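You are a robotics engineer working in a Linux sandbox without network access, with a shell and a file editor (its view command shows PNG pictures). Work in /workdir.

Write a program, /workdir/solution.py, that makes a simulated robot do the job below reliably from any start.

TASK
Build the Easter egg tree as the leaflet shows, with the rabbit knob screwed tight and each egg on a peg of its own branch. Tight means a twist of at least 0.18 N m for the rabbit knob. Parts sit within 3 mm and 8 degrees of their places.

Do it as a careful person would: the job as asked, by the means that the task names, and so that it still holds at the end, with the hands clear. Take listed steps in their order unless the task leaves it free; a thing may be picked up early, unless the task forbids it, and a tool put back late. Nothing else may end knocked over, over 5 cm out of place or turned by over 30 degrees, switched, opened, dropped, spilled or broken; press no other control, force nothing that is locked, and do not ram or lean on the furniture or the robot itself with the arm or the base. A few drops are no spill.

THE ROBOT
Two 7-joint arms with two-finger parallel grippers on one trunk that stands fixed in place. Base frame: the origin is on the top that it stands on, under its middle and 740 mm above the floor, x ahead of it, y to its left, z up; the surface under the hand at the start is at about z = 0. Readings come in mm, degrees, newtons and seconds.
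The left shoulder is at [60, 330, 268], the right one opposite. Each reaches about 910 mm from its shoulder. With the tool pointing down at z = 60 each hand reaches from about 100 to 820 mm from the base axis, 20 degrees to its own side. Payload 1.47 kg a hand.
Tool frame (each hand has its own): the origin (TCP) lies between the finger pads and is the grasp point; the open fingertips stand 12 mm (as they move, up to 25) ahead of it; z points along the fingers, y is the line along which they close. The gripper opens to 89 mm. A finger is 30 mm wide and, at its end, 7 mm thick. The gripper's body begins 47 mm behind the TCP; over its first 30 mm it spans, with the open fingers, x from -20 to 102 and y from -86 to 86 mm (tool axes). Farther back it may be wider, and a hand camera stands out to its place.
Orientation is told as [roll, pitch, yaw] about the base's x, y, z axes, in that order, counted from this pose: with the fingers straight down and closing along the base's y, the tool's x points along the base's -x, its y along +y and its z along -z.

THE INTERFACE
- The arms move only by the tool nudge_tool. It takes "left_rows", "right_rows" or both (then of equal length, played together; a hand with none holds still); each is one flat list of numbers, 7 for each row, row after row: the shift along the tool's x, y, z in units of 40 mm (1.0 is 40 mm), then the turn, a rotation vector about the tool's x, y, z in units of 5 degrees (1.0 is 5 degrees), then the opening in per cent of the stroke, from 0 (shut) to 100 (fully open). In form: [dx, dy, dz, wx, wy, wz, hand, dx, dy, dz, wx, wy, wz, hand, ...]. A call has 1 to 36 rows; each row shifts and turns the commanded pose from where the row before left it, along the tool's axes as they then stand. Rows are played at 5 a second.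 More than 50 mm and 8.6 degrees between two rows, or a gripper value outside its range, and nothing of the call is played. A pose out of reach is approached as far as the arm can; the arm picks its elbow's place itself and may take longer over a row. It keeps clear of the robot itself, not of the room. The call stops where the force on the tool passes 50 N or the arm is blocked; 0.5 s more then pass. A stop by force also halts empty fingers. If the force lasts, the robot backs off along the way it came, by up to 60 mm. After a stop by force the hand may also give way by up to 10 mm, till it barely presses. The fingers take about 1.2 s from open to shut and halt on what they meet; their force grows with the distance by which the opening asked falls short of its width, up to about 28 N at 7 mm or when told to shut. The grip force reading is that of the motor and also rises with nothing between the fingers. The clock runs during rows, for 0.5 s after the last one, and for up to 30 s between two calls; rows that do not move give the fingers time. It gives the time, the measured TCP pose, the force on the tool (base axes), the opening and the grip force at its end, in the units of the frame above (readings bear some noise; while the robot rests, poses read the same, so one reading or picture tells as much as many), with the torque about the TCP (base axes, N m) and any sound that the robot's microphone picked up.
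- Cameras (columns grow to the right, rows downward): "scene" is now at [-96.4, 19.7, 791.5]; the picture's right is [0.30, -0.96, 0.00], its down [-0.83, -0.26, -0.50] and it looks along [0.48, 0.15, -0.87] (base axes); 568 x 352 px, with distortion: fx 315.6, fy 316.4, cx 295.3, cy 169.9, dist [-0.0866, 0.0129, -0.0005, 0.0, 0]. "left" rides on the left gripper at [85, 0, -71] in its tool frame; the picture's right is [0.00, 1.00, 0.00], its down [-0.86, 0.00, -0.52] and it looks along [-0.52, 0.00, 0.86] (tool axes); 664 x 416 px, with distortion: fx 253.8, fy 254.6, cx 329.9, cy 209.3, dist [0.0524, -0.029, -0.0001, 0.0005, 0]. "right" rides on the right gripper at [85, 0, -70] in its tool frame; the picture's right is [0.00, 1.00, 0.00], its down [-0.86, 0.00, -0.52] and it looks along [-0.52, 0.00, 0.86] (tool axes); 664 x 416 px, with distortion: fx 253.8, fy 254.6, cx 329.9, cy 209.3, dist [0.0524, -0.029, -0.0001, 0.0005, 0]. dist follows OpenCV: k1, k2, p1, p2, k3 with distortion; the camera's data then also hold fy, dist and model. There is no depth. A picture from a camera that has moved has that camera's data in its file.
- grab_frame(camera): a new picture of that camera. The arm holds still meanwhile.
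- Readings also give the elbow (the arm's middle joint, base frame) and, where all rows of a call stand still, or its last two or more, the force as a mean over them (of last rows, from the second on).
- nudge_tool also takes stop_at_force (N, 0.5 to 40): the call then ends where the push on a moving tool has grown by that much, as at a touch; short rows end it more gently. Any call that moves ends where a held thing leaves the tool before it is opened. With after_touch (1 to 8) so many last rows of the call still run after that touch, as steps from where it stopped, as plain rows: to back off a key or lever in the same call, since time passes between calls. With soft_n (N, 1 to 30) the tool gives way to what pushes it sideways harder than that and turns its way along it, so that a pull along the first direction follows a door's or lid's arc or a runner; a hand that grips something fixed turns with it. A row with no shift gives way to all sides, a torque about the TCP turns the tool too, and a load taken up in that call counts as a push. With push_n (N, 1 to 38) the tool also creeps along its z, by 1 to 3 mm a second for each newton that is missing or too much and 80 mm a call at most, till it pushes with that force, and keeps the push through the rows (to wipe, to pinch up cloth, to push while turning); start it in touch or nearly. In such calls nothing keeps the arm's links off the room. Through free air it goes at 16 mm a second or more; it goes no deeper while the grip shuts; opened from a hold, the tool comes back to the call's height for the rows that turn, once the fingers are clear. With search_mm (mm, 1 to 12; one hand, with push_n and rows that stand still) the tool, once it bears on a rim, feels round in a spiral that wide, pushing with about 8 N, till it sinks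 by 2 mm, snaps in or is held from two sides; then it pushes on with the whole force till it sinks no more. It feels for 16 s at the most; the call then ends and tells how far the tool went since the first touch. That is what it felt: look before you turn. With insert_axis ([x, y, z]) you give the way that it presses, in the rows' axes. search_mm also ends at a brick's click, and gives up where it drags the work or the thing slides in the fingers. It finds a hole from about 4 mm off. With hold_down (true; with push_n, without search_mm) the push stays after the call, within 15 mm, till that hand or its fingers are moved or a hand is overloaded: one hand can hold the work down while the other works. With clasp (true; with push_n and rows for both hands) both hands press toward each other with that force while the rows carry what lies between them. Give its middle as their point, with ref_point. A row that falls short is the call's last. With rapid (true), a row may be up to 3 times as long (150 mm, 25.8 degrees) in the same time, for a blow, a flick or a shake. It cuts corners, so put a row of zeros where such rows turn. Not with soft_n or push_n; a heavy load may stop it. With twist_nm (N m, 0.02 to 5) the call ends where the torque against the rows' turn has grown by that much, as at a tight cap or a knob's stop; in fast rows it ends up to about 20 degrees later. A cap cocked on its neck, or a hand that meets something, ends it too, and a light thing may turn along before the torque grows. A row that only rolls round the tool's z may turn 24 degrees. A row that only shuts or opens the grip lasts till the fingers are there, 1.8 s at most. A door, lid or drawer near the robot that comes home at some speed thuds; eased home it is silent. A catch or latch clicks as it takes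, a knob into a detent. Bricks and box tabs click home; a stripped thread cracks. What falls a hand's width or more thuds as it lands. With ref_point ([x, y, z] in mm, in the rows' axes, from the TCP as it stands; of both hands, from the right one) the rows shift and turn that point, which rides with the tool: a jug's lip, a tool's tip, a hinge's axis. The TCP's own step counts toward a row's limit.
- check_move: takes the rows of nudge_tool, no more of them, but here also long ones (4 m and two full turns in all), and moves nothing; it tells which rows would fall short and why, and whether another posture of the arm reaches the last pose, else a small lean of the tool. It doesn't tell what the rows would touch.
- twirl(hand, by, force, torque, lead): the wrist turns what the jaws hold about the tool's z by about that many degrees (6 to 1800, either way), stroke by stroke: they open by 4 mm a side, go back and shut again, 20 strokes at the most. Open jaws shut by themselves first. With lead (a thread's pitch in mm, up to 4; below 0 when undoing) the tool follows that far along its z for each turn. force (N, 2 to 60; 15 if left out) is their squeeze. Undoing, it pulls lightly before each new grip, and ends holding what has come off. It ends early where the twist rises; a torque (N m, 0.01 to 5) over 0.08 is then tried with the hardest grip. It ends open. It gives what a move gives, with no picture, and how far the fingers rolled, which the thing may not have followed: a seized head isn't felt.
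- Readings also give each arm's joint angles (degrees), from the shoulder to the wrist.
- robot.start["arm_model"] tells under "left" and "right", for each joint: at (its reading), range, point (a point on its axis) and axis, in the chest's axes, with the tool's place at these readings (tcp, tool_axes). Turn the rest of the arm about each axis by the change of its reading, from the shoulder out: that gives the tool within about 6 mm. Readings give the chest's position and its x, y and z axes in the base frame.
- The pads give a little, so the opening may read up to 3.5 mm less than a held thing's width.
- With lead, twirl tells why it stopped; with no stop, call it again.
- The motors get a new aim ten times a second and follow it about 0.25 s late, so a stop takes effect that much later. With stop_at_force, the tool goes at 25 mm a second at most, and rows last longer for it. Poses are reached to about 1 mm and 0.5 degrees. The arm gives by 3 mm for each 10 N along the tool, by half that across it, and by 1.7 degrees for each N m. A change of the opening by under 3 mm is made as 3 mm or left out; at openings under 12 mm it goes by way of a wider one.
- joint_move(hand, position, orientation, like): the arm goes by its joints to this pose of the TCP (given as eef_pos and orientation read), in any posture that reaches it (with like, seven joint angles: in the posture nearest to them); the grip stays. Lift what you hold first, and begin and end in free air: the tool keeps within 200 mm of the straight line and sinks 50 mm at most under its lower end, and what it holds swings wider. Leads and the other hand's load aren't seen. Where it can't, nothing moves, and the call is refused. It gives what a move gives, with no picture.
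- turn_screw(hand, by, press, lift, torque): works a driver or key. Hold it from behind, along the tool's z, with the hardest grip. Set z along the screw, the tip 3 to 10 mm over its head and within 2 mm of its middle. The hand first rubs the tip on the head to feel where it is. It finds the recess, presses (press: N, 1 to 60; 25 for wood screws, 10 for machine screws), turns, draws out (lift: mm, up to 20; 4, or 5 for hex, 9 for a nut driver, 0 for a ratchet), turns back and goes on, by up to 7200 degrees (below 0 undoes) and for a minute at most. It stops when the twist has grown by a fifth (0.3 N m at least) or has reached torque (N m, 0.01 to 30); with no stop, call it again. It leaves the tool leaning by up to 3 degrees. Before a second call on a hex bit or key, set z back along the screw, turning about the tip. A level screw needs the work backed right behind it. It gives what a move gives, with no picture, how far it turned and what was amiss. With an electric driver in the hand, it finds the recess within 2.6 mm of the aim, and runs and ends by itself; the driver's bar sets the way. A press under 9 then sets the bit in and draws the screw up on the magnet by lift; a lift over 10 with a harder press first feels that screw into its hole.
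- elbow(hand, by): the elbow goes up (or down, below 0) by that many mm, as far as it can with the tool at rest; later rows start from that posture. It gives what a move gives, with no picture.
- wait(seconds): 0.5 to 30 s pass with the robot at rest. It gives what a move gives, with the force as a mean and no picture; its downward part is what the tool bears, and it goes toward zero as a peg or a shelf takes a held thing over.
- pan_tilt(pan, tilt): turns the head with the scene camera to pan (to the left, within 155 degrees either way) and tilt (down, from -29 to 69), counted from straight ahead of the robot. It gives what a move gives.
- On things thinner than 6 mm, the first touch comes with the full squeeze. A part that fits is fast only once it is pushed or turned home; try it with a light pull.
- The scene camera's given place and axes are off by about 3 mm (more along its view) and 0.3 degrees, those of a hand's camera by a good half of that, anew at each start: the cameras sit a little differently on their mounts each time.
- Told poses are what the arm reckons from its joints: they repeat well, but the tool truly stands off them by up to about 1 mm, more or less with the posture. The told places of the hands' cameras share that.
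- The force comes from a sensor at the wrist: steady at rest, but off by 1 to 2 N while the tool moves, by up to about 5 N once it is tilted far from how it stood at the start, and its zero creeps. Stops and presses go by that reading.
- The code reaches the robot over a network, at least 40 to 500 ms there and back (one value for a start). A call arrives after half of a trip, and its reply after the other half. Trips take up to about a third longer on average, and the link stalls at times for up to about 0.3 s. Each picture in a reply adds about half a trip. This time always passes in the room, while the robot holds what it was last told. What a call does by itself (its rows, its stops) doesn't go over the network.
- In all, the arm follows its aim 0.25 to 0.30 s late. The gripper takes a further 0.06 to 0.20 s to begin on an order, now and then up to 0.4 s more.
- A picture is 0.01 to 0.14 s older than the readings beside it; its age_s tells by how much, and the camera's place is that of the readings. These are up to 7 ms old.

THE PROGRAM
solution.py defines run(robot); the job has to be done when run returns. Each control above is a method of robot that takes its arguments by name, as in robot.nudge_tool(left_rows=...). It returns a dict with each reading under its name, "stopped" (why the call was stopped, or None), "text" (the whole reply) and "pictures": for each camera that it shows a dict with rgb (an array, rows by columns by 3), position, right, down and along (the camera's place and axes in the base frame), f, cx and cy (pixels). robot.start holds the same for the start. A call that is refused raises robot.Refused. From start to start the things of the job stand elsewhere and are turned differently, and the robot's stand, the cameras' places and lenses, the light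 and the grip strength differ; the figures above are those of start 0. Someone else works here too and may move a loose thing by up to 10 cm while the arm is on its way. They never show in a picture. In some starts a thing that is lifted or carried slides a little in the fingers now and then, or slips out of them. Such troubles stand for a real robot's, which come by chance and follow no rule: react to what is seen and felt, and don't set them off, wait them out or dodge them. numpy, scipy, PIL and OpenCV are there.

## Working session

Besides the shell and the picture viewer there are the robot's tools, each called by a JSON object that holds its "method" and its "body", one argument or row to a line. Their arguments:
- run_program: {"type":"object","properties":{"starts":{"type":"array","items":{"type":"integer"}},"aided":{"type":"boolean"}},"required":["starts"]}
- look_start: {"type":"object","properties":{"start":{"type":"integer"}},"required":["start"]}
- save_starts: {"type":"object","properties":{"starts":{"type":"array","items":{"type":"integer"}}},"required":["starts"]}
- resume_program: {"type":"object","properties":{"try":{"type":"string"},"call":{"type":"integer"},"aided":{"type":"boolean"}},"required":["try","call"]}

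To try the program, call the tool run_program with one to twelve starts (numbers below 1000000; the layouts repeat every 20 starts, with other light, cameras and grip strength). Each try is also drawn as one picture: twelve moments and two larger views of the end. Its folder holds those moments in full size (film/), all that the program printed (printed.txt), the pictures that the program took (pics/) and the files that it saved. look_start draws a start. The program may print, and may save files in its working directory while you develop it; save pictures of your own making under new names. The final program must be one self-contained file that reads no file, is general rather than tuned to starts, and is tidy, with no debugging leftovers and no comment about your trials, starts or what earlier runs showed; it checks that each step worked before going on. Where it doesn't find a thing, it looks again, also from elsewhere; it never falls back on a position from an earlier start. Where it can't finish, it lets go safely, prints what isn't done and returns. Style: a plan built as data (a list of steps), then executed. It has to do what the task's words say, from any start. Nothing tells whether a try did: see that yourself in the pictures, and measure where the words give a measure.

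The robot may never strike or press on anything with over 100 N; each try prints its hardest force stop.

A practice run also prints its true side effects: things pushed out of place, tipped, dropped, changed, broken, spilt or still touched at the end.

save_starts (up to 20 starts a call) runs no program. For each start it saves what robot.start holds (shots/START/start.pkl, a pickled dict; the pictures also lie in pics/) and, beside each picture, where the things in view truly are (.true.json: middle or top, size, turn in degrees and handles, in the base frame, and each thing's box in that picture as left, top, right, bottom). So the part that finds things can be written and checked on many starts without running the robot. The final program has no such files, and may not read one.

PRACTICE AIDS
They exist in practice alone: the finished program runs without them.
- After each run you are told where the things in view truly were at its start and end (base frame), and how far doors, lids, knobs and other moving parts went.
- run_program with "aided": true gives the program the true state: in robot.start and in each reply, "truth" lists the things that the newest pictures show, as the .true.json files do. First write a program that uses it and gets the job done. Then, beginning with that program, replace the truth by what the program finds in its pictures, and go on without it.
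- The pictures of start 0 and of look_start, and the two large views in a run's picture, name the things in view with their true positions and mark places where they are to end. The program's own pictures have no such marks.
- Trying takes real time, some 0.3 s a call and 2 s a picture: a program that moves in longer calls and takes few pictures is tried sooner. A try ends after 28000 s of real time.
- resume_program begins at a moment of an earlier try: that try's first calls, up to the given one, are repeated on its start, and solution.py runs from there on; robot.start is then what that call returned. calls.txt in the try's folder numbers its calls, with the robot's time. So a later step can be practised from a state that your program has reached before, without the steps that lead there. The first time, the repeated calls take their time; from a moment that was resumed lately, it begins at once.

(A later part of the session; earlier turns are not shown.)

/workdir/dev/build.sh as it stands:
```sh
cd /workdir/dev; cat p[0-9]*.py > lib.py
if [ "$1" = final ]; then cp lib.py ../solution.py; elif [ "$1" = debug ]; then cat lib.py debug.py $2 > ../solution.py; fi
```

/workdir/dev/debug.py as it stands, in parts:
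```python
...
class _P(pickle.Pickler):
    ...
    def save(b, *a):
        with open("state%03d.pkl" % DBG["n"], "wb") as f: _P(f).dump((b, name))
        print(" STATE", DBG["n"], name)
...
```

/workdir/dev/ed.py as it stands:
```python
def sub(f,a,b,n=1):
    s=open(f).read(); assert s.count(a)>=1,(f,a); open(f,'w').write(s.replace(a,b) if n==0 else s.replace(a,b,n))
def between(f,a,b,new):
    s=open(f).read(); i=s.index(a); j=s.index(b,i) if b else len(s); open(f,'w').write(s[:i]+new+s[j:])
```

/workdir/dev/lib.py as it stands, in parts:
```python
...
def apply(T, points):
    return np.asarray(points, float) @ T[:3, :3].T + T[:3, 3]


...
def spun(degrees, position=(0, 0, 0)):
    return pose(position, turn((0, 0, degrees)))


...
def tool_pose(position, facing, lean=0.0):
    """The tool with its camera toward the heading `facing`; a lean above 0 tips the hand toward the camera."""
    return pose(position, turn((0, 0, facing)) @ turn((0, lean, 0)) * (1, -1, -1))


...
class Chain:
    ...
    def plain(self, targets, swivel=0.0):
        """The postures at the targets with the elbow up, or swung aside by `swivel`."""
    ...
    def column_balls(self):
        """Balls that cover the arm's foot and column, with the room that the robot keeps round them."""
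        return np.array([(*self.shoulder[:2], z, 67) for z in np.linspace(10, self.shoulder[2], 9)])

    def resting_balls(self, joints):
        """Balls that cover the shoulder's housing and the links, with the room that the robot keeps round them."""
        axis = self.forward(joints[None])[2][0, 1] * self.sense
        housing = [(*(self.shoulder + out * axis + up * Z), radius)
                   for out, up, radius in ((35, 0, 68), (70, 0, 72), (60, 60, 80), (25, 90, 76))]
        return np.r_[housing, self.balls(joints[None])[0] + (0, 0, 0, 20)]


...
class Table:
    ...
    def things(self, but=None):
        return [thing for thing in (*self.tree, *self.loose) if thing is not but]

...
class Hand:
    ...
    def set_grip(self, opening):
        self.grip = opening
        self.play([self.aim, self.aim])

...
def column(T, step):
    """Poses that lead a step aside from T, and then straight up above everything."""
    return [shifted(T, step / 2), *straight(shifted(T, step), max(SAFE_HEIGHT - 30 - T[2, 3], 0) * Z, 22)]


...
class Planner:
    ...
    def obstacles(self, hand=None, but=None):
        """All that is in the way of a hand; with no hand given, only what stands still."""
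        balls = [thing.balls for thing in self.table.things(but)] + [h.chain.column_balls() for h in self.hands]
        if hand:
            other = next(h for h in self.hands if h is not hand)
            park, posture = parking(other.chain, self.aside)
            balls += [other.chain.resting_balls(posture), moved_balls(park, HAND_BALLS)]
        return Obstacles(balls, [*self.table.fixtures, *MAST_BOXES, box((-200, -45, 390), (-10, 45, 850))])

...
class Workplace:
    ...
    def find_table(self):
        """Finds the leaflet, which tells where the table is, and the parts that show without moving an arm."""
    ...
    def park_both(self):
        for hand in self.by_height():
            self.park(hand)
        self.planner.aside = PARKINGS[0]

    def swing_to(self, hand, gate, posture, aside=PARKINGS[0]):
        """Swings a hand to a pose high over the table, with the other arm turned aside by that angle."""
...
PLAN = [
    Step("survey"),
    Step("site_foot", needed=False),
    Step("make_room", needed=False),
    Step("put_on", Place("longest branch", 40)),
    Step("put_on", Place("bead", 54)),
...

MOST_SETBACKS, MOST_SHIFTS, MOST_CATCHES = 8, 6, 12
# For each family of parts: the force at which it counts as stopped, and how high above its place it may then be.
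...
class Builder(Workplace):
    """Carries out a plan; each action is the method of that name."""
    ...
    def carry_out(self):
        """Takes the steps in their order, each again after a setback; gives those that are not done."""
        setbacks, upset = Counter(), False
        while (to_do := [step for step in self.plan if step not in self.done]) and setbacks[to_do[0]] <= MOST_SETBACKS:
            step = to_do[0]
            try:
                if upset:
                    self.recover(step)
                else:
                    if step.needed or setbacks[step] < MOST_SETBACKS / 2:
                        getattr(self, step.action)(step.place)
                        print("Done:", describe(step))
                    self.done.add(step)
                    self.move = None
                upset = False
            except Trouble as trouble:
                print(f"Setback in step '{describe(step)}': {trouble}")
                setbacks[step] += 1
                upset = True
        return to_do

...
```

```bash
cd /workdir/runs; awk '/PICK #349/,/PICK #380/' 023_start29/log.txt | grep -v "^      lag\|^ STATE\|seen\|^\* " | cut -c1-420; echo; awk '/PICK #358/,/PICK #380/' 031_start69/log.txt | grep -v "^      lag\|^ STATE\|seen\|^\* " | cut -c1-420; echo;  awk '/PICK #378/,/PICK #414/' 027_start49/log.txt | grep -v "^      lag\|^ STATE\|seen\|^\* " | cut -c1-420
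```

```text
 PICK #349 t=1129 purple egg [ 159. -334.   22.] left c=6.4 off=8 lean=30 roll=96>75 J3=0 aside=135 to [407. -31. 232.]
  #350 t=1133 nudge r n=8  p=[300.2, -33.6, 360.9] o=[-0.1, -0.1, -164.3] F=[0.2, 0.1, -0.5] M=[0.0, 0.01, -0.01] w=53.1 q=[19, -21, 26, 114, 9, 86, 27] 
  #351 t=1137 joint r n=0  p=[-244.2, -633.7, 390.1] o=[0.1, -0.1, 45.0] F=[0.2, 0.0, -0.6] M=[0.01, 0.03, 0.0] w=53.1 q=[-130, -8, -4, 99, -1, 89, 0] 
  #352 t=1142 joint l n=0  p=[219.9, -185.6, 360.4] o=[0.0, 0.1, -157.0] F=[-0.7, 0.1, 0.0] M=[0.0, -0.1, -0.01] w=52.8 q=[70, 13, 3, 78, -1, 88, 96] 
  #353 t=1147 nudge l n=20  p=[166.9, -331.7, 106.8] o=[0.2, -29.9, -165.1] F=[-0.5, 0.4, 0.0] M=[-0.04, -0.06, 0.03] w=88.8 q=[65, 49, 10, 69, 24, 66, 76] 
  #354 picture left
  #355 t=1151 nudge l n=4  p=[168.0, -331.6, 106.7] o=[0.2, -29.9, -165.1] F=[-0.7, 0.2, -0.1] M=[0.0, -0.08, 0.02] w=52.8 q=[65, 49, 10, 69, 24, 66, 76] stops so far: 1 | stopped in row 3 (left hand): the arm was blocked (arm near the robot's body); the commanded pose is now the measured one
Setback in step 'peg purple egg': the left hand did not arrive: stopped in row 3 (left hand): the arm was blocked (arm near the robot's body); the commanded pose is now the measured one
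  #356 picture left
 C #356 purple egg none colour 0.00 contrast 0.00 share 0.00 dz 0.0
  #357 t=1157 nudge l n=20  p=[221.0, -185.1, 359.6] o=[0.0, -0.3, -156.9] F=[-0.7, 0.1, 0.0] M=[0.01, -0.11, -0.01] w=52.8 q=[70, 13, 3, 79, 0, 88, 96] stops so far: 1
  #358 t=1162 joint l n=0  p=[275.1, 702.3, 390.2] o=[-0.1, 0.0, -120.1] F=[-0.7, 0.2, 0.1] M=[0.0, -0.1, -0.01] w=52.8 q=[-59, -8, -1, 99, 0, 89, 0] stops so far: 1
  #359 t=1165 joint r n=0  p=[273.5, -702.7, 390.3] o=[-0.1, 0.1, 120.0] F=[0.2, 0.2, -0.7] M=[-0.01, 0.02, 0.0] w=53.1 q=[-61, -8, 0, 99, 0, 89, 0] stops so far: 1
  #360 t=1167 pan_t r n=0 {'pan': 0, 'tilt': 62} p=[273.6, -702.7, 390.3] o=[-0.1, 0.1, 120.0] F=[0.0, 0.2, -0.6] M=[0.0, 0.0, 0.0] w=53.1 q=[-61, -8, 0, 99, 0, 89, 0] stops so far: 1
  #361 picture scene
 PICK #361 t=1167 purple egg [ 160. -333.   22.] right c=9.0 off=8 lean=30 roll=-12>-12 J3=-0 aside=60 to [407. -31. 232.]
  #362 t=1172 joint r n=0  p=[349.4, -346.1, 360.0] o=[0.0, 0.1, 165.0] F=[0.2, -0.1, -0.2] M=[0.04, 0.02, 0.0] w=53.1 q=[-3, -36, 0, 127, 0, 89, 12] stops so far: 1
  #363 t=1177 nudge r n=18  p=[166.9, -334.9, 107.1] o=[-0.2, -30.2, 165.2] F=[0.3, -0.2, -0.4] M=[0.06, 0.09, -0.01] w=88.8 q=[-5, -39, -5, 171, 1, 78, 7] stops so far: 1
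  #364 picture right
  #365 t=1181 nudge r n=4  p=[166.9, -334.9, 86.9] o=[-0.2, -30.2, 165.2] F=[0.1, -0.1, -0.3] M=[0.06, 0.05, -0.01] w=52.8 q=[-5, -35, -5, 172, 1, 72, 6] stops so far: 1
  #366 t=1184 nudge r n=12 {'stop_at_force': 5} p=[168.8, -335.0, 34.5] o=[0.2, -29.7, 165.0] F=[-0.1, 0.0, -0.4] M=[0.05, 0.05, 0.0] w=52.8 q=[-4, -21, -6, 175, 1, 56, 6] stops so far: 1
  #367 t=1187 nudge r n=2  p=[168.8, -335.1, 34.7] o=[0.2, -29.7, 164.9] F=[0.0, -0.1, -0.1] M=[0.06, 0.06, 0.0] w=37.3 q=[-4, -21, -6, 175, 1, 56, 6] stops so far: 1
  #368 t=1188 nudge r n=5  p=[168.7, -335.1, 41.8] o=[0.2, -29.7, 164.9] F=[-0.1, -0.1, -0.7] M=[0.06, 0.04, -0.02] w=37.3 q=[-4, -23, -5, 175, 1, 58, 6] right hand out of reach, approached as far as the arm can: row 1 (row 1: the arm would meet the robot's body; short by 10.0 mm and 0.0 degrees) | stops so far: 1
Setback in step 'peg purple egg': the right hand did not arrive: out of reach
  #369 t=1190 nudge r n=3  p=[168.8, -335.1, 41.8] o=[0.2, -29.7, 164.9] F=[0.0, -0.1, -0.6] M=[0.06, 0.05, -0.02] w=37.3 q=[-4, -23, -5, 175, 1, 58, 6] right hand out of reach, approached as far as the arm can: row 1 (row 1: the arm would meet the robot's body; short by 15.0 mm and 0.0 degrees) | stops so far: 1
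  #370 picture right
  #371 t=1194 nudge r n=12  p=[288.7, -260.1, 94.6] o=[0.1, -30.0, 180.0] F=[-0.1, -0.4, -0.8] M=[0.08, 0.04, -0.02] w=37.3 q=[8, -7, 4, 148, 7, 68, 8] stops so far: 1
  #372 picture right
 L #372 load s=0.82 n=92 k=1 moved [-1.3 -0.   1.2  0.2 -0.6 -0.1] err [-0.5 -0.3  0.6] tilt 1 vs 1.0
  #373 t=1197 nudge r n=4  p=[289.5, -260.2, 55.7] o=[0.1, -29.4, 180.0] F=[0.1, 0.0, -0.4] M=[0.03, 0.04, 0.02] w=37.3 q=[8, -1, 4, 150, 7, 60, 7] stops so far: 1
  #374 t=1201 nudge r n=10 {'stop_at_force': 2.5} p=[290.5, -259.5, 35.1] o=[0.0, -28.7, 179.9] F=[0.1, 0.2, 0.0] M=[0.04, 0.06, 0.0] w=37.3 q=[8, 3, 4, 150, 7, 55, 7] stops so far: 1 | stopped in row 10 (right hand): TOUCH
  #375 t=1202 nudge r n=2  p=[290.5, -259.6, 35.0] o=[0.1, -28.7, 179.9] F=[0.1, 0.1, -0.2] M=[0.03, 0.04, 0.01] w=52.8 q=[8, 3, 4, 150, 7, 55, 7] stops so far: 1
  #376 t=1205 nudge r n=5  p=[291.2, -259.4, 110.0] o=[0.0, -28.7, 179.9] F=[-0.3, 0.2, -0.6] M=[0.02, 0.02, 0.02] w=52.8 q=[8, -10, 4, 148, 7, 70, 8] stops so far: 1
  #377 t=1208 nudge r n=13  p=[338.4, -246.2, 360.0] o=[-0.3, -0.1, 179.8] F=[-0.1, 0.2, -0.5] M=[0.0, -0.03, -0.01] w=52.8 q=[8, -36, 6, 127, 4, 89, 13] stops so far: 1
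  #378 t=1211 joint r n=0  p=[275.0, -703.0, 390.6] o=[-0.2, 0.1, 119.8] F=[0.0, 0.1, -0.7] M=[0.01, 0.0, 0.0] w=52.8 q=[-59, -8, -1, 99, 0, 89, 0] stops so far: 1
  #379 t=1213 pan_t r n=0 {'pan': 0, 'tilt': 62} p=[275.2, -702.9, 389.9] o=[-0.2, 0.2, 119.9] F=[0.1, 0.4, -0.4] M=[-0.04, 0.02, 0.0] w=52.8 q=[-59, -8, -1, 99, 0, 89, 0] stops so far: 1
  #380 picture scene
 PICK #380 t=1213 purple egg [ 280. -260.   22.] left c=0.9 off=0 lean=-0 roll=10>16 J3=0 aside=60 to [400. -35. 234.]

 PICK #358 t=941 purple egg [ 159. -333.   22.] left c=6.4 off=8 lean=30 roll=96>74 J3=0 aside=135 to [406. -34. 232.]
  #359 t=945 nudge r n=8  p=[298.0, -34.1, 360.3] o=[0.0, 0.1, -164.5] F=[-0.4, -0.2, -0.1] M=[0.07, -0.06, -0.02] w=53.2 q=[19, -21, 26, 114, 9, 85, 27] 
  #360 t=949 joint r n=0  p=[-244.1, -633.5, 390.2] o=[-0.3, -0.1, 44.9] F=[0.2, -0.4, 0.0] M=[0.09, 0.04, -0.02] w=53.2 q=[-130, -8, -5, 99, 0, 89, 0] 
  #361 t=952 joint l n=0  p=[219.2, -185.9, 359.6] o=[0.0, 0.3, -156.9] F=[-0.1, 0.2, -0.4] M=[-0.05, 0.02, -0.02] w=52.8 q=[71, 14, 2, 78, -1, 88, 96] 
  #362 t=957 nudge l n=20  p=[167.5, -330.2, 107.0] o=[0.0, -30.3, -165.1] F=[0.5, 0.7, 0.0] M=[-0.12, 0.08, 0.04] w=52.8 q=[64, 49, 12, 69, 24, 66, 76] 
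  #363 t=959 nudge l n=2  p=[167.5, -330.2, 106.9] o=[0.0, -30.3, -165.1] F=[0.4, 0.8, -0.1] M=[-0.13, 0.06, 0.05] w=88.9 q=[64, 49, 12, 69, 24, 66, 76] 
  #364 picture left
  #365 t=960 nudge l n=4  p=[168.4, -331.0, 87.3] o=[0.0, -30.3, -165.1] F=[0.6, 0.7, -0.1] M=[-0.13, 0.1, 0.05] w=52.8 q=[64, 51, 12, 70, 24, 64, 75] 
  #366 t=963 nudge l n=12 {'stop_at_force': 5} p=[167.4, -331.1, 34.1] o=[0.1, -29.8, -165.2] F=[0.7, 0.7, -0.2] M=[-0.13, 0.11, 0.03] w=52.8 q=[65, 56, 12, 70, 24, 59, 73] 
  #367 t=965 nudge l n=2  p=[167.5, -331.0, 34.2] o=[0.1, -29.8, -165.2] F=[0.6, 0.8, 0.2] M=[-0.09, 0.11, 0.02] w=37.2 q=[65, 56, 12, 70, 24, 59, 73] 
  #368 t=966 nudge l n=5  p=[167.7, -331.2, 37.0] o=[0.1, -29.8, -165.2] F=[0.7, 0.6, -0.5] M=[-0.12, 0.13, 0.02] w=37.2 q=[65, 55, 12, 70, 24, 59, 73] left hand out of reach, approached as far as the arm can: row 1 (row 1: the arm would meet the robot's body; short by 15.0 mm and 0.0 degrees)
Setback in step 'put on purple egg': the left hand did not arrive: out of reach
  #369 t=967 nudge l n=3  p=[167.8, -331.3, 37.3] o=[0.1, -29.8, -165.2] F=[0.7, 0.5, -0.4] M=[-0.1, 0.12, 0.02] w=37.2 q=[65, 55, 12, 70, 24, 59, 73] left hand out of reach, approached as far as the arm can: row 1 (row 1: the arm would meet the robot's body; short by 15.0 mm and 0.0 degrees)
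  #370 picture left
  #371 t=971 nudge l n=12  p=[211.8, -209.4, 94.6] o=[-0.3, -29.9, -179.8] F=[0.5, 0.5, -0.4] M=[-0.1, 0.1, 0.03] w=37.2 q=[56, 36, 11, 91, 22, 68, 54] 
  #372 picture left
 L #372 load s=0.94 n=94 k=1 moved [-0.9  0.1  0.5 -0.1 -0.5  0. ] err None None
  #373 t=976 nudge l n=20 {'stop_at_force': 2.5} p=[214.6, -210.0, 34.3] o=[-0.1, -29.5, -179.9] F=[0.6, 0.9, 0.1] M=[-0.12, 0.16, 0.06] w=37.2 q=[56, 42, 11, 92, 22, 62, 52] stopped in row 20 (left hand): TOUCH
  #374 t=977 nudge l n=2  p=[214.6, -210.0, 34.3] o=[-0.1, -29.5, -179.9] F=[0.7, 0.9, -0.2] M=[-0.14, 0.13, 0.07] w=52.8 q=[56, 42, 11, 92, 22, 62, 52] 
  #375 t=978 nudge l n=5  p=[214.6, -210.3, 110.2] o=[-0.1, -29.5, -179.9] F=[0.6, 0.6, 0.0] M=[-0.1, 0.09, 0.04] w=52.8 q=[55, 35, 11, 90, 22, 70, 55] 
  #376 t=982 nudge l n=12  p=[209.2, -189.0, 360.4] o=[0.1, -0.2, -179.9] F=[0.7, 0.6, -0.5] M=[-0.11, 0.11, -0.01] w=52.8 q=[65, 14, 10, 78, -2, 88, 76] 
  #377 t=985 joint l n=0  p=[275.1, 702.9, 390.4] o=[0.2, -0.1, -120.0] F=[0.4, 0.5, -0.4] M=[-0.07, 0.08, -0.01] w=52.8 q=[-58, -8, -2, 99, 0, 89, 0] 
  #378 t=987 joint r n=0  p=[275.9, -702.3, 390.4] o=[0.0, 0.0, 119.9] F=[-0.1, -0.3, -0.1] M=[0.07, -0.02, -0.03] w=53.2 q=[-60, -8, 0, 99, 0, 89, 0] 
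  #379 t=988 pan_t r n=0 {'pan': 0, 'tilt': 62} p=[275.5, -702.0, 390.1] o=[0.1, 0.0, 119.9] F=[0.0, -0.2, -0.2] M=[0.06, -0.01, -0.02] w=53.2 q=[-60, -8, 0, 99, 0, 89, 0] 
  #380 picture scene
 PICK #380 t=988 purple egg [ 205. -210.   22.] left c=1.0 off=0 lean=-0 roll=15>15 J3=0 aside=135 to [399. -37. 234.]

 PICK #378 t=1000 purple egg [ 161. -331.   22.] left c=6.4 off=8 lean=30 roll=96>75 J3=0 aside=135 to [405. -28. 232.]
  #379 t=1004 nudge r n=8  p=[297.2, -30.4, 361.1] o=[0.0, 0.0, -164.4] F=[0.4, -0.3, 0.3] M=[0.03, 0.07, 0.0] w=53.2 q=[19, -21, 26, 113, 9, 86, 27] 
  #380 t=1008 joint r n=0  p=[-244.6, -633.6, 389.8] o=[-0.2, 0.0, 45.0] F=[0.5, 0.1, 0.3] M=[-0.02, 0.08, 0.01] w=53.2 q=[-129, -8, -5, 99, -1, 89, 0] 
  #381 t=1012 joint l n=0  p=[221.5, -185.2, 359.8] o=[-0.1, -0.3, -157.1] F=[0.4, -0.1, 0.3] M=[0.01, 0.04, 0.0] w=53.2 q=[70, 14, 3, 78, 0, 88, 96] 
  #382 t=1016 nudge l n=18  p=[170.9, -328.7, 107.4] o=[0.2, -29.7, -164.8] F=[0.4, 0.1, 0.1] M=[-0.01, 0.04, 0.0] w=53.2 q=[68, 48, 5, 70, 28, 66, 74] 
  #383 t=1018 nudge l n=2  p=[171.0, -328.7, 107.3] o=[0.2, -29.7, -164.8] F=[0.4, 0.0, 0.0] M=[0.0, 0.04, -0.01] w=88.8 q=[68, 48, 5, 70, 28, 66, 74] 
  #384 picture left
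  #385 t=1020 nudge l n=4  p=[171.1, -330.3, 86.0] o=[0.1, -29.8, -164.8] F=[0.7, 0.1, 0.3] M=[0.01, 0.06, 0.0] w=52.8 q=[68, 50, 6, 70, 28, 65, 73] 
  #386 t=1021 nudge l n=12 {'stop_at_force': 5} p=[170.4, -330.6, 71.2] o=[0.2, -29.8, -164.8] F=[0.4, 0.0, 0.2] M=[0.01, 0.03, -0.01] w=52.8 q=[68, 52, 6, 70, 28, 63, 73] left hand out of reach, approached as far as the arm can: row 4 (row 4: the arm would meet the robot's body; short by 4.0 mm and 0.0 degrees)
  #387 t=1023 nudge l n=2  p=[170.6, -330.5, 72.0] o=[0.2, -29.8, -164.8] F=[0.5, -0.1, 0.3] M=[0.02, 0.04, -0.02] w=0.0 q=[68, 52, 6, 70, 28, 63, 73] 
  #388 t=1025 nudge l n=2  p=[170.6, -330.5, 72.0] o=[0.2, -29.8, -164.8] F=[0.5, 0.0, 0.2] M=[0.02, 0.04, -0.02] w=52.8 q=[68, 52, 6, 70, 28, 63, 73] 
Setback in step 'put on purple egg': the fingers did not close on the purple egg
  #389 picture left
 C #389 purple egg none colour 0.00 contrast 0.00 share 0.00 dz 0.0
  #390 t=1031 nudge l n=22  p=[223.0, -183.9, 398.4] o=[0.2, 0.5, -156.3] F=[0.3, 0.1, 0.2] M=[-0.01, 0.03, 0.0] w=52.8 q=[77, 16, -5, 69, 1, 95, 96] 
  #391 t=1034 joint l n=0  p=[274.3, 702.8, 389.7] o=[0.2, -0.2, -120.3] F=[0.3, -0.2, 0.3] M=[0.03, 0.03, 0.0] w=52.8 q=[-56, -8, -4, 99, 0, 89, 0] 
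  #392 t=1038 joint r n=0  p=[274.1, -703.4, 390.0] o=[-0.1, 0.0, 119.9] F=[0.8, 0.1, 0.5] M=[-0.03, 0.13, 0.0] w=53.2 q=[-61, -8, 1, 99, 0, 89, 0] 
  #393 t=1039 pan_t r n=0 {'pan': 0, 'tilt': 62} p=[274.2, -703.3, 390.0] o=[-0.1, 0.0, 119.9] F=[0.7, 0.1, 0.1] M=[-0.03, 0.12, 0.0] w=53.2 q=[-61, -8, 1, 99, 0, 89, 0] 
  #394 picture scene
 PICK #394 t=1039 purple egg [ 162. -333.   22.] right c=8.9 off=8 lean=30 roll=-12>-12 J3=0 aside=60 to [405. -28. 232.]
  #395 t=1044 joint r n=0  p=[350.5, -343.5, 360.9] o=[0.1, 0.0, 164.9] F=[0.5, 0.0, 0.4] M=[-0.01, 0.07, 0.01] w=53.6 q=[-3, -36, 0, 127, 0, 89, 12] 
  #396 t=1047 nudge r n=14  p=[168.5, -334.3, 106.0] o=[-0.1, -30.0, 164.9] F=[1.2, 0.5, 0.2] M=[-0.08, 0.15, 0.08] w=53.2 q=[-4, -39, -5, 171, 1, 78, 7] 
  #397 t=1049 nudge r n=2  p=[168.6, -334.3, 106.0] o=[-0.1, -30.0, 164.9] F=[1.3, 0.3, 0.3] M=[-0.06, 0.15, 0.06] w=88.8 q=[-4, -39, -5, 171, 1, 78, 7] 
  #398 picture right
  #399 t=1051 nudge r n=4  p=[165.5, -334.2, 85.8] o=[0.0, -30.0, 165.0] F=[2.0, -0.3, 0.3] M=[-0.04, 0.16, 0.07] w=52.8 q=[-4, -36, -5, 173, 0, 72, 7] 
  #400 t=1054 nudge r n=12 {'stop_at_force': 5} p=[166.6, -334.6, 32.7] o=[0.0, -30.0, 164.9] F=[1.1, 0.2, 0.1] M=[-0.05, 0.14, 0.05] w=52.8 q=[-4, -21, -6, 175, 1, 55, 5] 
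  #401 t=1056 nudge r n=2  p=[166.8, -334.7, 32.9] o=[0.0, -30.0, 164.9] F=[0.8, 0.2, 0.7] M=[-0.08, 0.11, 0.06] w=37.2 q=[-4, -21, -6, 175, 1, 55, 5] 
  #402 t=1056 nudge r n=5  p=[166.3, -334.4, 38.4] o=[0.0, -30.0, 164.9] F=[1.2, 0.3, 0.0] M=[-0.06, 0.14, 0.05] w=37.2 q=[-4, -23, -6, 175, 1, 57, 6] right hand out of reach, approached as far as the arm can: row 1 (row 1: the arm would meet the robot's body; short by 13.0 mm and 0.0 degrees)
Setback in step 'put on purple egg': the right hand did not arrive: out of reach
  #403 t=1057 nudge r n=3  p=[166.6, -334.6, 39.4] o=[0.0, -30.0, 164.9] F=[1.0, 0.5, -0.1] M=[-0.08, 0.13, 0.06] w=37.2 q=[-4, -23, -6, 175, 1, 57, 6] right hand out of reach, approached as far as the arm can: row 1 (row 1: the arm would meet the robot's body; short by 14.0 mm and 0.0 degrees)
  #404 picture right
  #405 t=1062 nudge r n=12  p=[287.9, -259.2, 93.3] o=[-0.5, -30.0, -179.6] F=[1.3, 0.0, 0.3] M=[-0.02, 0.13, 0.01] w=37.2 q=[8, -7, 3, 148, 7, 68, 7] 
  #406 picture right
 L #406 load s=0.89 n=91 k=1 moved [-0.6  0.  -0.4  0.  -1.4 -0. ] err [-1.6  0.8  1.1] tilt 1 vs 1.5
  #407 t=1063 nudge r n=4  p=[288.0, -259.4, 53.2] o=[0.0, -28.6, -179.8] F=[1.2, 0.2, 0.2] M=[-0.06, 0.13, 0.03] w=37.2 q=[9, -1, 4, 151, 7, 59, 7] 
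  #408 t=1066 nudge r n=10 {'stop_at_force': 2.5} p=[288.5, -259.5, 33.2] o=[0.0, -28.6, -179.9] F=[1.2, 0.1, 0.7] M=[-0.05, 0.19, 0.03] w=37.2 q=[9, 2, 4, 151, 7, 55, 7] stopped in row 10 (right hand): TOUCH
  #409 t=1067 nudge r n=2  p=[288.5, -259.5, 33.1] o=[0.0, -28.6, -179.9] F=[1.3, 0.2, 0.3] M=[-0.04, 0.15, 0.02] w=52.4 q=[9, 2, 4, 151, 7, 55, 7] 
  #410 t=1069 nudge r n=5  p=[288.4, -259.9, 108.3] o=[0.0, -28.5, -179.8] F=[1.2, 0.2, 0.2] M=[-0.04, 0.16, 0.02] w=52.4 q=[8, -10, 4, 148, 6, 70, 8] 
  #411 t=1072 nudge r n=13  p=[336.8, -245.6, 360.0] o=[-0.1, 0.1, -179.7] F=[0.7, -0.1, 0.2] M=[0.02, 0.12, 0.0] w=52.4 q=[8, -36, 6, 127, 3, 89, 13] 
  #412 t=1075 joint r n=0  p=[276.0, -701.8, 389.5] o=[-0.1, 0.0, 120.2] F=[0.5, -0.4, 0.5] M=[0.04, 0.07, 0.01] w=52.4 q=[-59, -8, -1, 99, 0, 89, 0] 
  #413 t=1076 pan_t r n=0 {'pan': 0, 'tilt': 62} p=[275.9, -701.9, 389.5] o=[-0.1, 0.0, 120.2] F=[0.4, -0.3, 0.2] M=[0.02, 0.06, 0.01] w=52.4 q=[-59, -8, -1, 99, 0, 89, 0] 
  #414 picture scene
 PICK #414 t=1076 purple egg [ 280. -260.   22.] left c=0.9 off=0 lean=-0 roll=10>16 J3=0 aside=60 to [398. -32. 234.]
```

```bash
cd /workdir/runs/042_start149; python3 -c "
from PIL import Image
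import glob
f=sorted(glob.glob('pics/*.png'))
import re
sel=[x for x in f if int(re.findall(r'(\d+)_',x.split('/')[-1])[0])>=419][:20]
print(sel)
W=Image.new('RGB',(4*420,5*263))
for i,x in enumerate(sel): W.paste(Image.open(x).resize((420,263)),((i%4)*420,(i//4)*263))
W.save('/workdir/pics/z.png')"; grep -c . calls.txt
```

```text
['pics/425_left.png', 'pics/427_left.png', 'pics/433_scene.png', 'pics/437_right.png', 'pics/440_right.png', 'pics/444_scene.png', 'pics/448_right.png', 'pics/450_right.png', 'pics/454_scene.png', 'pics/459_left.png', 'pics/462_left.png', 'pics/467_scene.png', 'pics/471_right.png', 'pics/477_right.png', 'pics/479_right.png', 'pics/486_scene.png', 'pics/490_left.png', 'pics/496_left.png', 'pics/502_left.png', 'pics/506_scene.png']
454
```

```bash
cd /workdir/dev; cat > guard.py <<'EOF'

# ================= guard probing (development only)
import re
def run(robot):
    b = Builder(robot, PLAN); b.find_table(); b.park_both()
    left, right = b.hands
    sh = right.chain.shoulder
    for hand, aside in ((right, 60), (left, 135)):
        gate = tool_pose((350 if hand is right else 260, -335 if hand is right else -200, 360), -15 if hand is right else 10, 0)
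        b.swing_to(hand, gate, hand.chain.plain([gate])[0][0], aside)
        for opening in (37, 53, 88.8):
            hand.set_grip(opening)
            for lean in (30, 45) + (0,) * (hand is left):
                for az in (0,) + (50,) * (opening == 53):
                    out = []
                    for z in (25, 35, 50, 65, 80, 100, 120, 150, 180):
                        P = lambda r: tool_pose(apply(spun(az, (*sh[:2], 0)), (r, 0, z)), az - 15 * (az == 0), lean)
                        rs = list(range(150, 70, -3))
                        rows = hand.rows([P(200), *map(P, rs)])
                        try: t = robot.check_move(**{hand.side + "_rows": rows.ravel().tolist()})["text"]
                        except robot.Refused as e: t = "REF " + str(e)
                        m = re.search(r"row (\d+)", t)
                        if z == 35 and opening == 37 and lean == 30: print(t[:500])
                        out.append((([200] + rs)[int(m.group(1)) - 1] if m else "-", "b" if "body" in t[:300] else "?"))
                    print(hand.side, opening, lean, az, " ".join(f"{a}{c}" for a, c in out))
EOF
sh build.sh; cat lib.py guard.py > ../solution.py
```

```text
(no output)
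```

{"method": "run_program", "body": {
  "starts": [9],
  "aided": true
}}

```text
start 9: the program ran to its end; ended at 50 s after 194 calls; force stops 0; side effects: none; picture: runs/043_start9/film.png
truly, at the start (base frame, mm): egg tree foot middle [350.0, -34.0, 105.0], turned -89.0 degrees; longest branch middle [316.0, 200.0, 13.0], turned 5.0 degrees; wooden bead middle [228.0, -279.0, 17.0], turned 27.0 degrees; pink peg egg middle [499.0, -315.0, 25.0], turned 131.0 degrees; pink peg egg middle [335.0, -215.0, 25.0], turned 126.0 degrees; long branch middle [475.0, 408.0, 13.0], turned -35.0 degrees; wooden bead middle [432.0, -247.0, 17.0], turned -162.0 degrees; blue peg egg middle [150.0, -71.0, 25.0], turned 46.0 degrees; blue peg egg middle [261.0, -175.0, 25.0], turned 94.0 degrees; short branch middle [166.0, 49.0, 13.0], turned 28.0 degrees; wooden bead middle [462.0, -415.0, 17.0], turned 102.0 degrees; yellow peg egg middle [232.0, -86.0, 25.0], turned 54.0 degrees; yellow peg egg middle [382.0, -432.0, 25.0], turned 71.0 degrees; shortest branch middle [429.0, 270.0, 13.0], turned 176.0 degrees; purple peg egg middle [159.0, -333.0, 25.0], turned -158.0 degrees; purple peg egg middle [360.0, -338.0, 25.0], turned 77.0 degrees
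truly, at the end (base frame, mm): egg tree foot middle [350.0, -34.0, 105.0], turned -89.0 degrees; longest branch middle [316.0, 200.0, 13.0], turned 5.0 degrees; wooden bead middle [228.0, -279.0, 17.0], turned 27.0 degrees; pink peg egg middle [499.0, -315.0, 25.0], turned 131.0 degrees; pink peg egg middle [335.0, -215.0, 25.0], turned 126.0 degrees; long branch middle [475.0, 408.0, 13.0], turned -35.0 degrees; wooden bead middle [432.0, -247.0, 17.0], turned -162.0 degrees; blue peg egg middle [150.0, -71.0, 25.0], turned 46.0 degrees; blue peg egg middle [261.0, -175.0, 25.0], turned 94.0 degrees; short branch middle [166.0, 49.0, 13.0], turned 28.0 degrees; wooden bead middle [462.0, -415.0, 17.0], turned 102.0 degrees; yellow peg egg middle [232.0, -86.0, 25.0], turned 54.0 degrees; yellow peg egg middle [382.0, -432.0, 25.0], turned 71.0 degrees; shortest branch middle [429.0, 270.0, 13.0], turned 176.0 degrees; purple peg egg middle [159.0, -333.0, 25.0], turned -158.0 degrees; purple peg egg middle [360.0, -338.0, 25.0], turned 77.0 degrees
right hand would fall short: row 18, 19, 20, 21, 22, 23, 24, 25, 26, 27, 28 (row 18: the arm would meet the robot's body; short by 4.0 mm and 0.0 degrees; no clear posture reaches the last pose from here)
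right 37 30 0 96b 102b 108b 108b 108b 108b 99b 99b 93b
right 37 45 0 96b 105b 111b 111b 111b 105b 99b 99b 93b
right 53 30 0 96b 102b 108b 108b 108b 108b 96b 96b 90b
right 53 30 50 87b 93b 96b 96b 96b 96b 84b 84b 81b
right 53 45 0 96b 105b 108b 108b 108b 102b 99b 99b 90b
right 53 45 50 87b 96b 99b 99b 99b 93b 87b 87b 84b
right 88.8 30 0 90b 96b 96b 96b 96b 87b 87b 87b 78b
right 88.8 45 0 90b 96b 96b 96b 96b 87b 87b 87b -?
left hand would fall short: row 1, 2, 3, 4, 5, 6, 7, 8, 9, 10, 11, 12, 13, 14, 15, 16, 17, 18, 19, 20, 21, 22, 23, 24, 25, 26, 27, 28 (row 1: the arm is stretched; short by 72.0 mm and 8.0 degrees; no clear posture reaches the last pose from here)
left 37 30 0 200? 200? 200? 200? 200? 200? 200? 200? 200?
left 37 45 0 200? 200? 200? 200? 200? 200? 200? 200? 200?
left 37 0 0 135? 135? 138? 150? 150? 150? 150? 150? 150?
left 53 30 0 200? 200? 200? 200? 200? 200? 200? 200? 200?
left 53 30 50 84b 90b 96b 96b 96b 96b 84b 84b 78b
left 53 45 0 200? 200? 200? 200? 200? 200? 200? 200? 200?
left 53 45 50 84b 93b 96b 96b 96b 90b 84b 84b 81?
left 53 0 0 135? 135? 138? 150? 150? 150? 150? 150? 150?
left 53 0 50 117b 117b 117b 120b 120b 120? 120? 123? 123?
left 88.8 30 0 200? 200? 200? 200? 200? 200? 200? 200? 200?
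left 88.8 45 0 200? 200? 200? 200? 200? 200? 200? 200? 200?
left 88.8 0 0 135? 135? 138? 150? 150? 150? 150? 150? 150?
```

```bash
cd /workdir/dev; cp final_v2.py ../solution.py
```

```text
(no output)
```

```bash
cd /workdir/dev; mkdir -p old11; cp p[0-9]*.py old11/; cat > /tmp/e.py <<'EOF'
from ed import *
sub('p5_arm.py', '''    def resting_balls(self, joints):''', '''    def skirt_balls(self):
        """Balls that cover the wider room that the robot keeps round the lower part of the column."""
        return np.array([(*self.shoulder[:2], z, 81) for z in (52, 80)])

    def resting_balls(self, joints):''')
sub('p8_plan.py', '''        balls = [thing.balls for thing in self.table.things(but)] + [h.chain.column_balls() for h in self.hands]
''', '''        balls = [thing.balls for thing in self.table.things(but)]
        balls += [np.r_[h.chain.column_balls(), h.chain.skirt_balls()] for h in self.hands]
''')
sub('p91_job.py', 'MOST_SETBACKS, MOST_SHIFTS, MOST_CATCHES = 8, 6, 12', 'MOST_SETBACKS, MOST_SHIFTS, MOST_CATCHES = 12, 6, 12')
sub('p91_job.py', 'setbacks[step] < MOST_SETBACKS / 2', 'setbacks[step] < MOST_SETBACKS / 3')
EOF
PYTHONPATH=.:$PYTHONPATH python3 /tmp/e.py; sh build.sh; grep -n "ALL_ROUND =" lib.py; export OMP_NUM_THREADS=1 OPENBLAS_NUM_THREADS=1; (timeout 200 python3 t_plan.py 9 -v > /tmp/a.txt 2>&1 &  timeout 200 python3 t_plan.py 8 11 10 3 > /tmp/b.txt 2>&1; wait); cat /tmp/a.txt /tmp/b.txt
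```

```text
156:ALL_ROUND = range(0, 360, 15)
start 9 10 s
longest branch: r c=7.0 off=76 lean=-0 roll=-53>39 J3=-0 aside=60 0.1s
bead: r c=5.4 off=11 lean=41 roll=-19>30 J3=-0 aside=60 0.8s
long branch: l c=7.5 off=76 lean=-0 roll=-39>46 J3=0 aside=60 0.1s
bead: l c=5.2 off=11 lean=41 roll=-119>-126 J3=0 aside=60 0.4s
short branch: r c=5.6 off=42 lean=-0 roll=-42>42 J3=-0 aside=60 0.1s
bead: r c=2.6 off=0 lean=-0 roll=24>30 J3=-0 aside=60 0.1s
shortest branch: l c=5.0 off=0 lean=-0 roll=5>52 J3=-0 aside=60 0.1s
  SHIFT rabbit knob [ 226. -413.] -> [343. 203.] l c=9.9 off=-18 lean=-55 roll=168>69 J3=0 aside=135 2.1s
rabbit knob: r c=2.4 off=0 lean=-0 roll=-47>-45 J3=-0 aside=60 0.1s
pink egg: l c=2.7 off=0 lean=-0 roll=-21>-30 J3=0 aside=60 0.3s
pink egg: r c=3.6 off=0 lean=-0 roll=9>36 J3=-0 aside=60 0.1s
blue egg: l c=2.1 off=3 lean=10 roll=27>29 J3=0 aside=60 0.4s
blue egg: l c=2.4 off=3 lean=10 roll=-27>-102 J3=-0 aside=60 0.2s
yellow egg: r c=1.7 off=0 lean=-0 roll=14>23 J3=-0 aside=60 0.4s
yellow egg: l c=4.4 off=5 lean=20 roll=-28>91 J3=-0 aside=60 0.7s
purple egg: r c=2.6 off=0 lean=-0 roll=-26>-25 J3=-0 aside=60 1.3s
purple egg: r c=11.3 off=8 lean=30 roll=-6>99 J3=-0 aside=60 1.2s
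start 8 11 s
  SHIFT foot [262. 208.] 169 room 67 -> [298. 187.] 13 room 144 r c=0.6 off=0 lean=-0 roll=-80>-52 J3=-0 aside=60
  SHIFT early rabbit knob [258.  79.] -> [480. -91.] l c=9.0 off=-19 lean=-60 roll=-42>-45 J3=0 aside=60 2.0s
longest branch: l c=10.8 off=76 lean=-0 roll=166>35 J3=-0 aside=60 0.2s
start 11 8 s
  SHIFT foot [228. 157.] -47 room 59 -> [264. 136.] -71 room 121 r c=0.8 off=0 lean=-0 roll=-118>-137 J3=0 aside=60
  SHIFT rabbit knob [ 313. -312.] -> [392. 303.] r c=6.0 off=-18 lean=-55 roll=6>73 J3=0 aside=60 1.8s
start 10 11 s
  SHIFT early rabbit knob [183.  78.] -> [475. 457.] l c=6.5 off=-18 lean=-55 roll=-25>-92 J3=0 aside=60 2.9s
start 3 8 s
  SHIFT rabbit knob [ 465. -258.] -> [ 510. -252.] r c=5.2 off=-18 lean=-55 roll=12>95 J3=-0 aside=60 1.2s
```

```bash
cd /workdir/dev; sh build.sh debug
```

```text
(no output)
```

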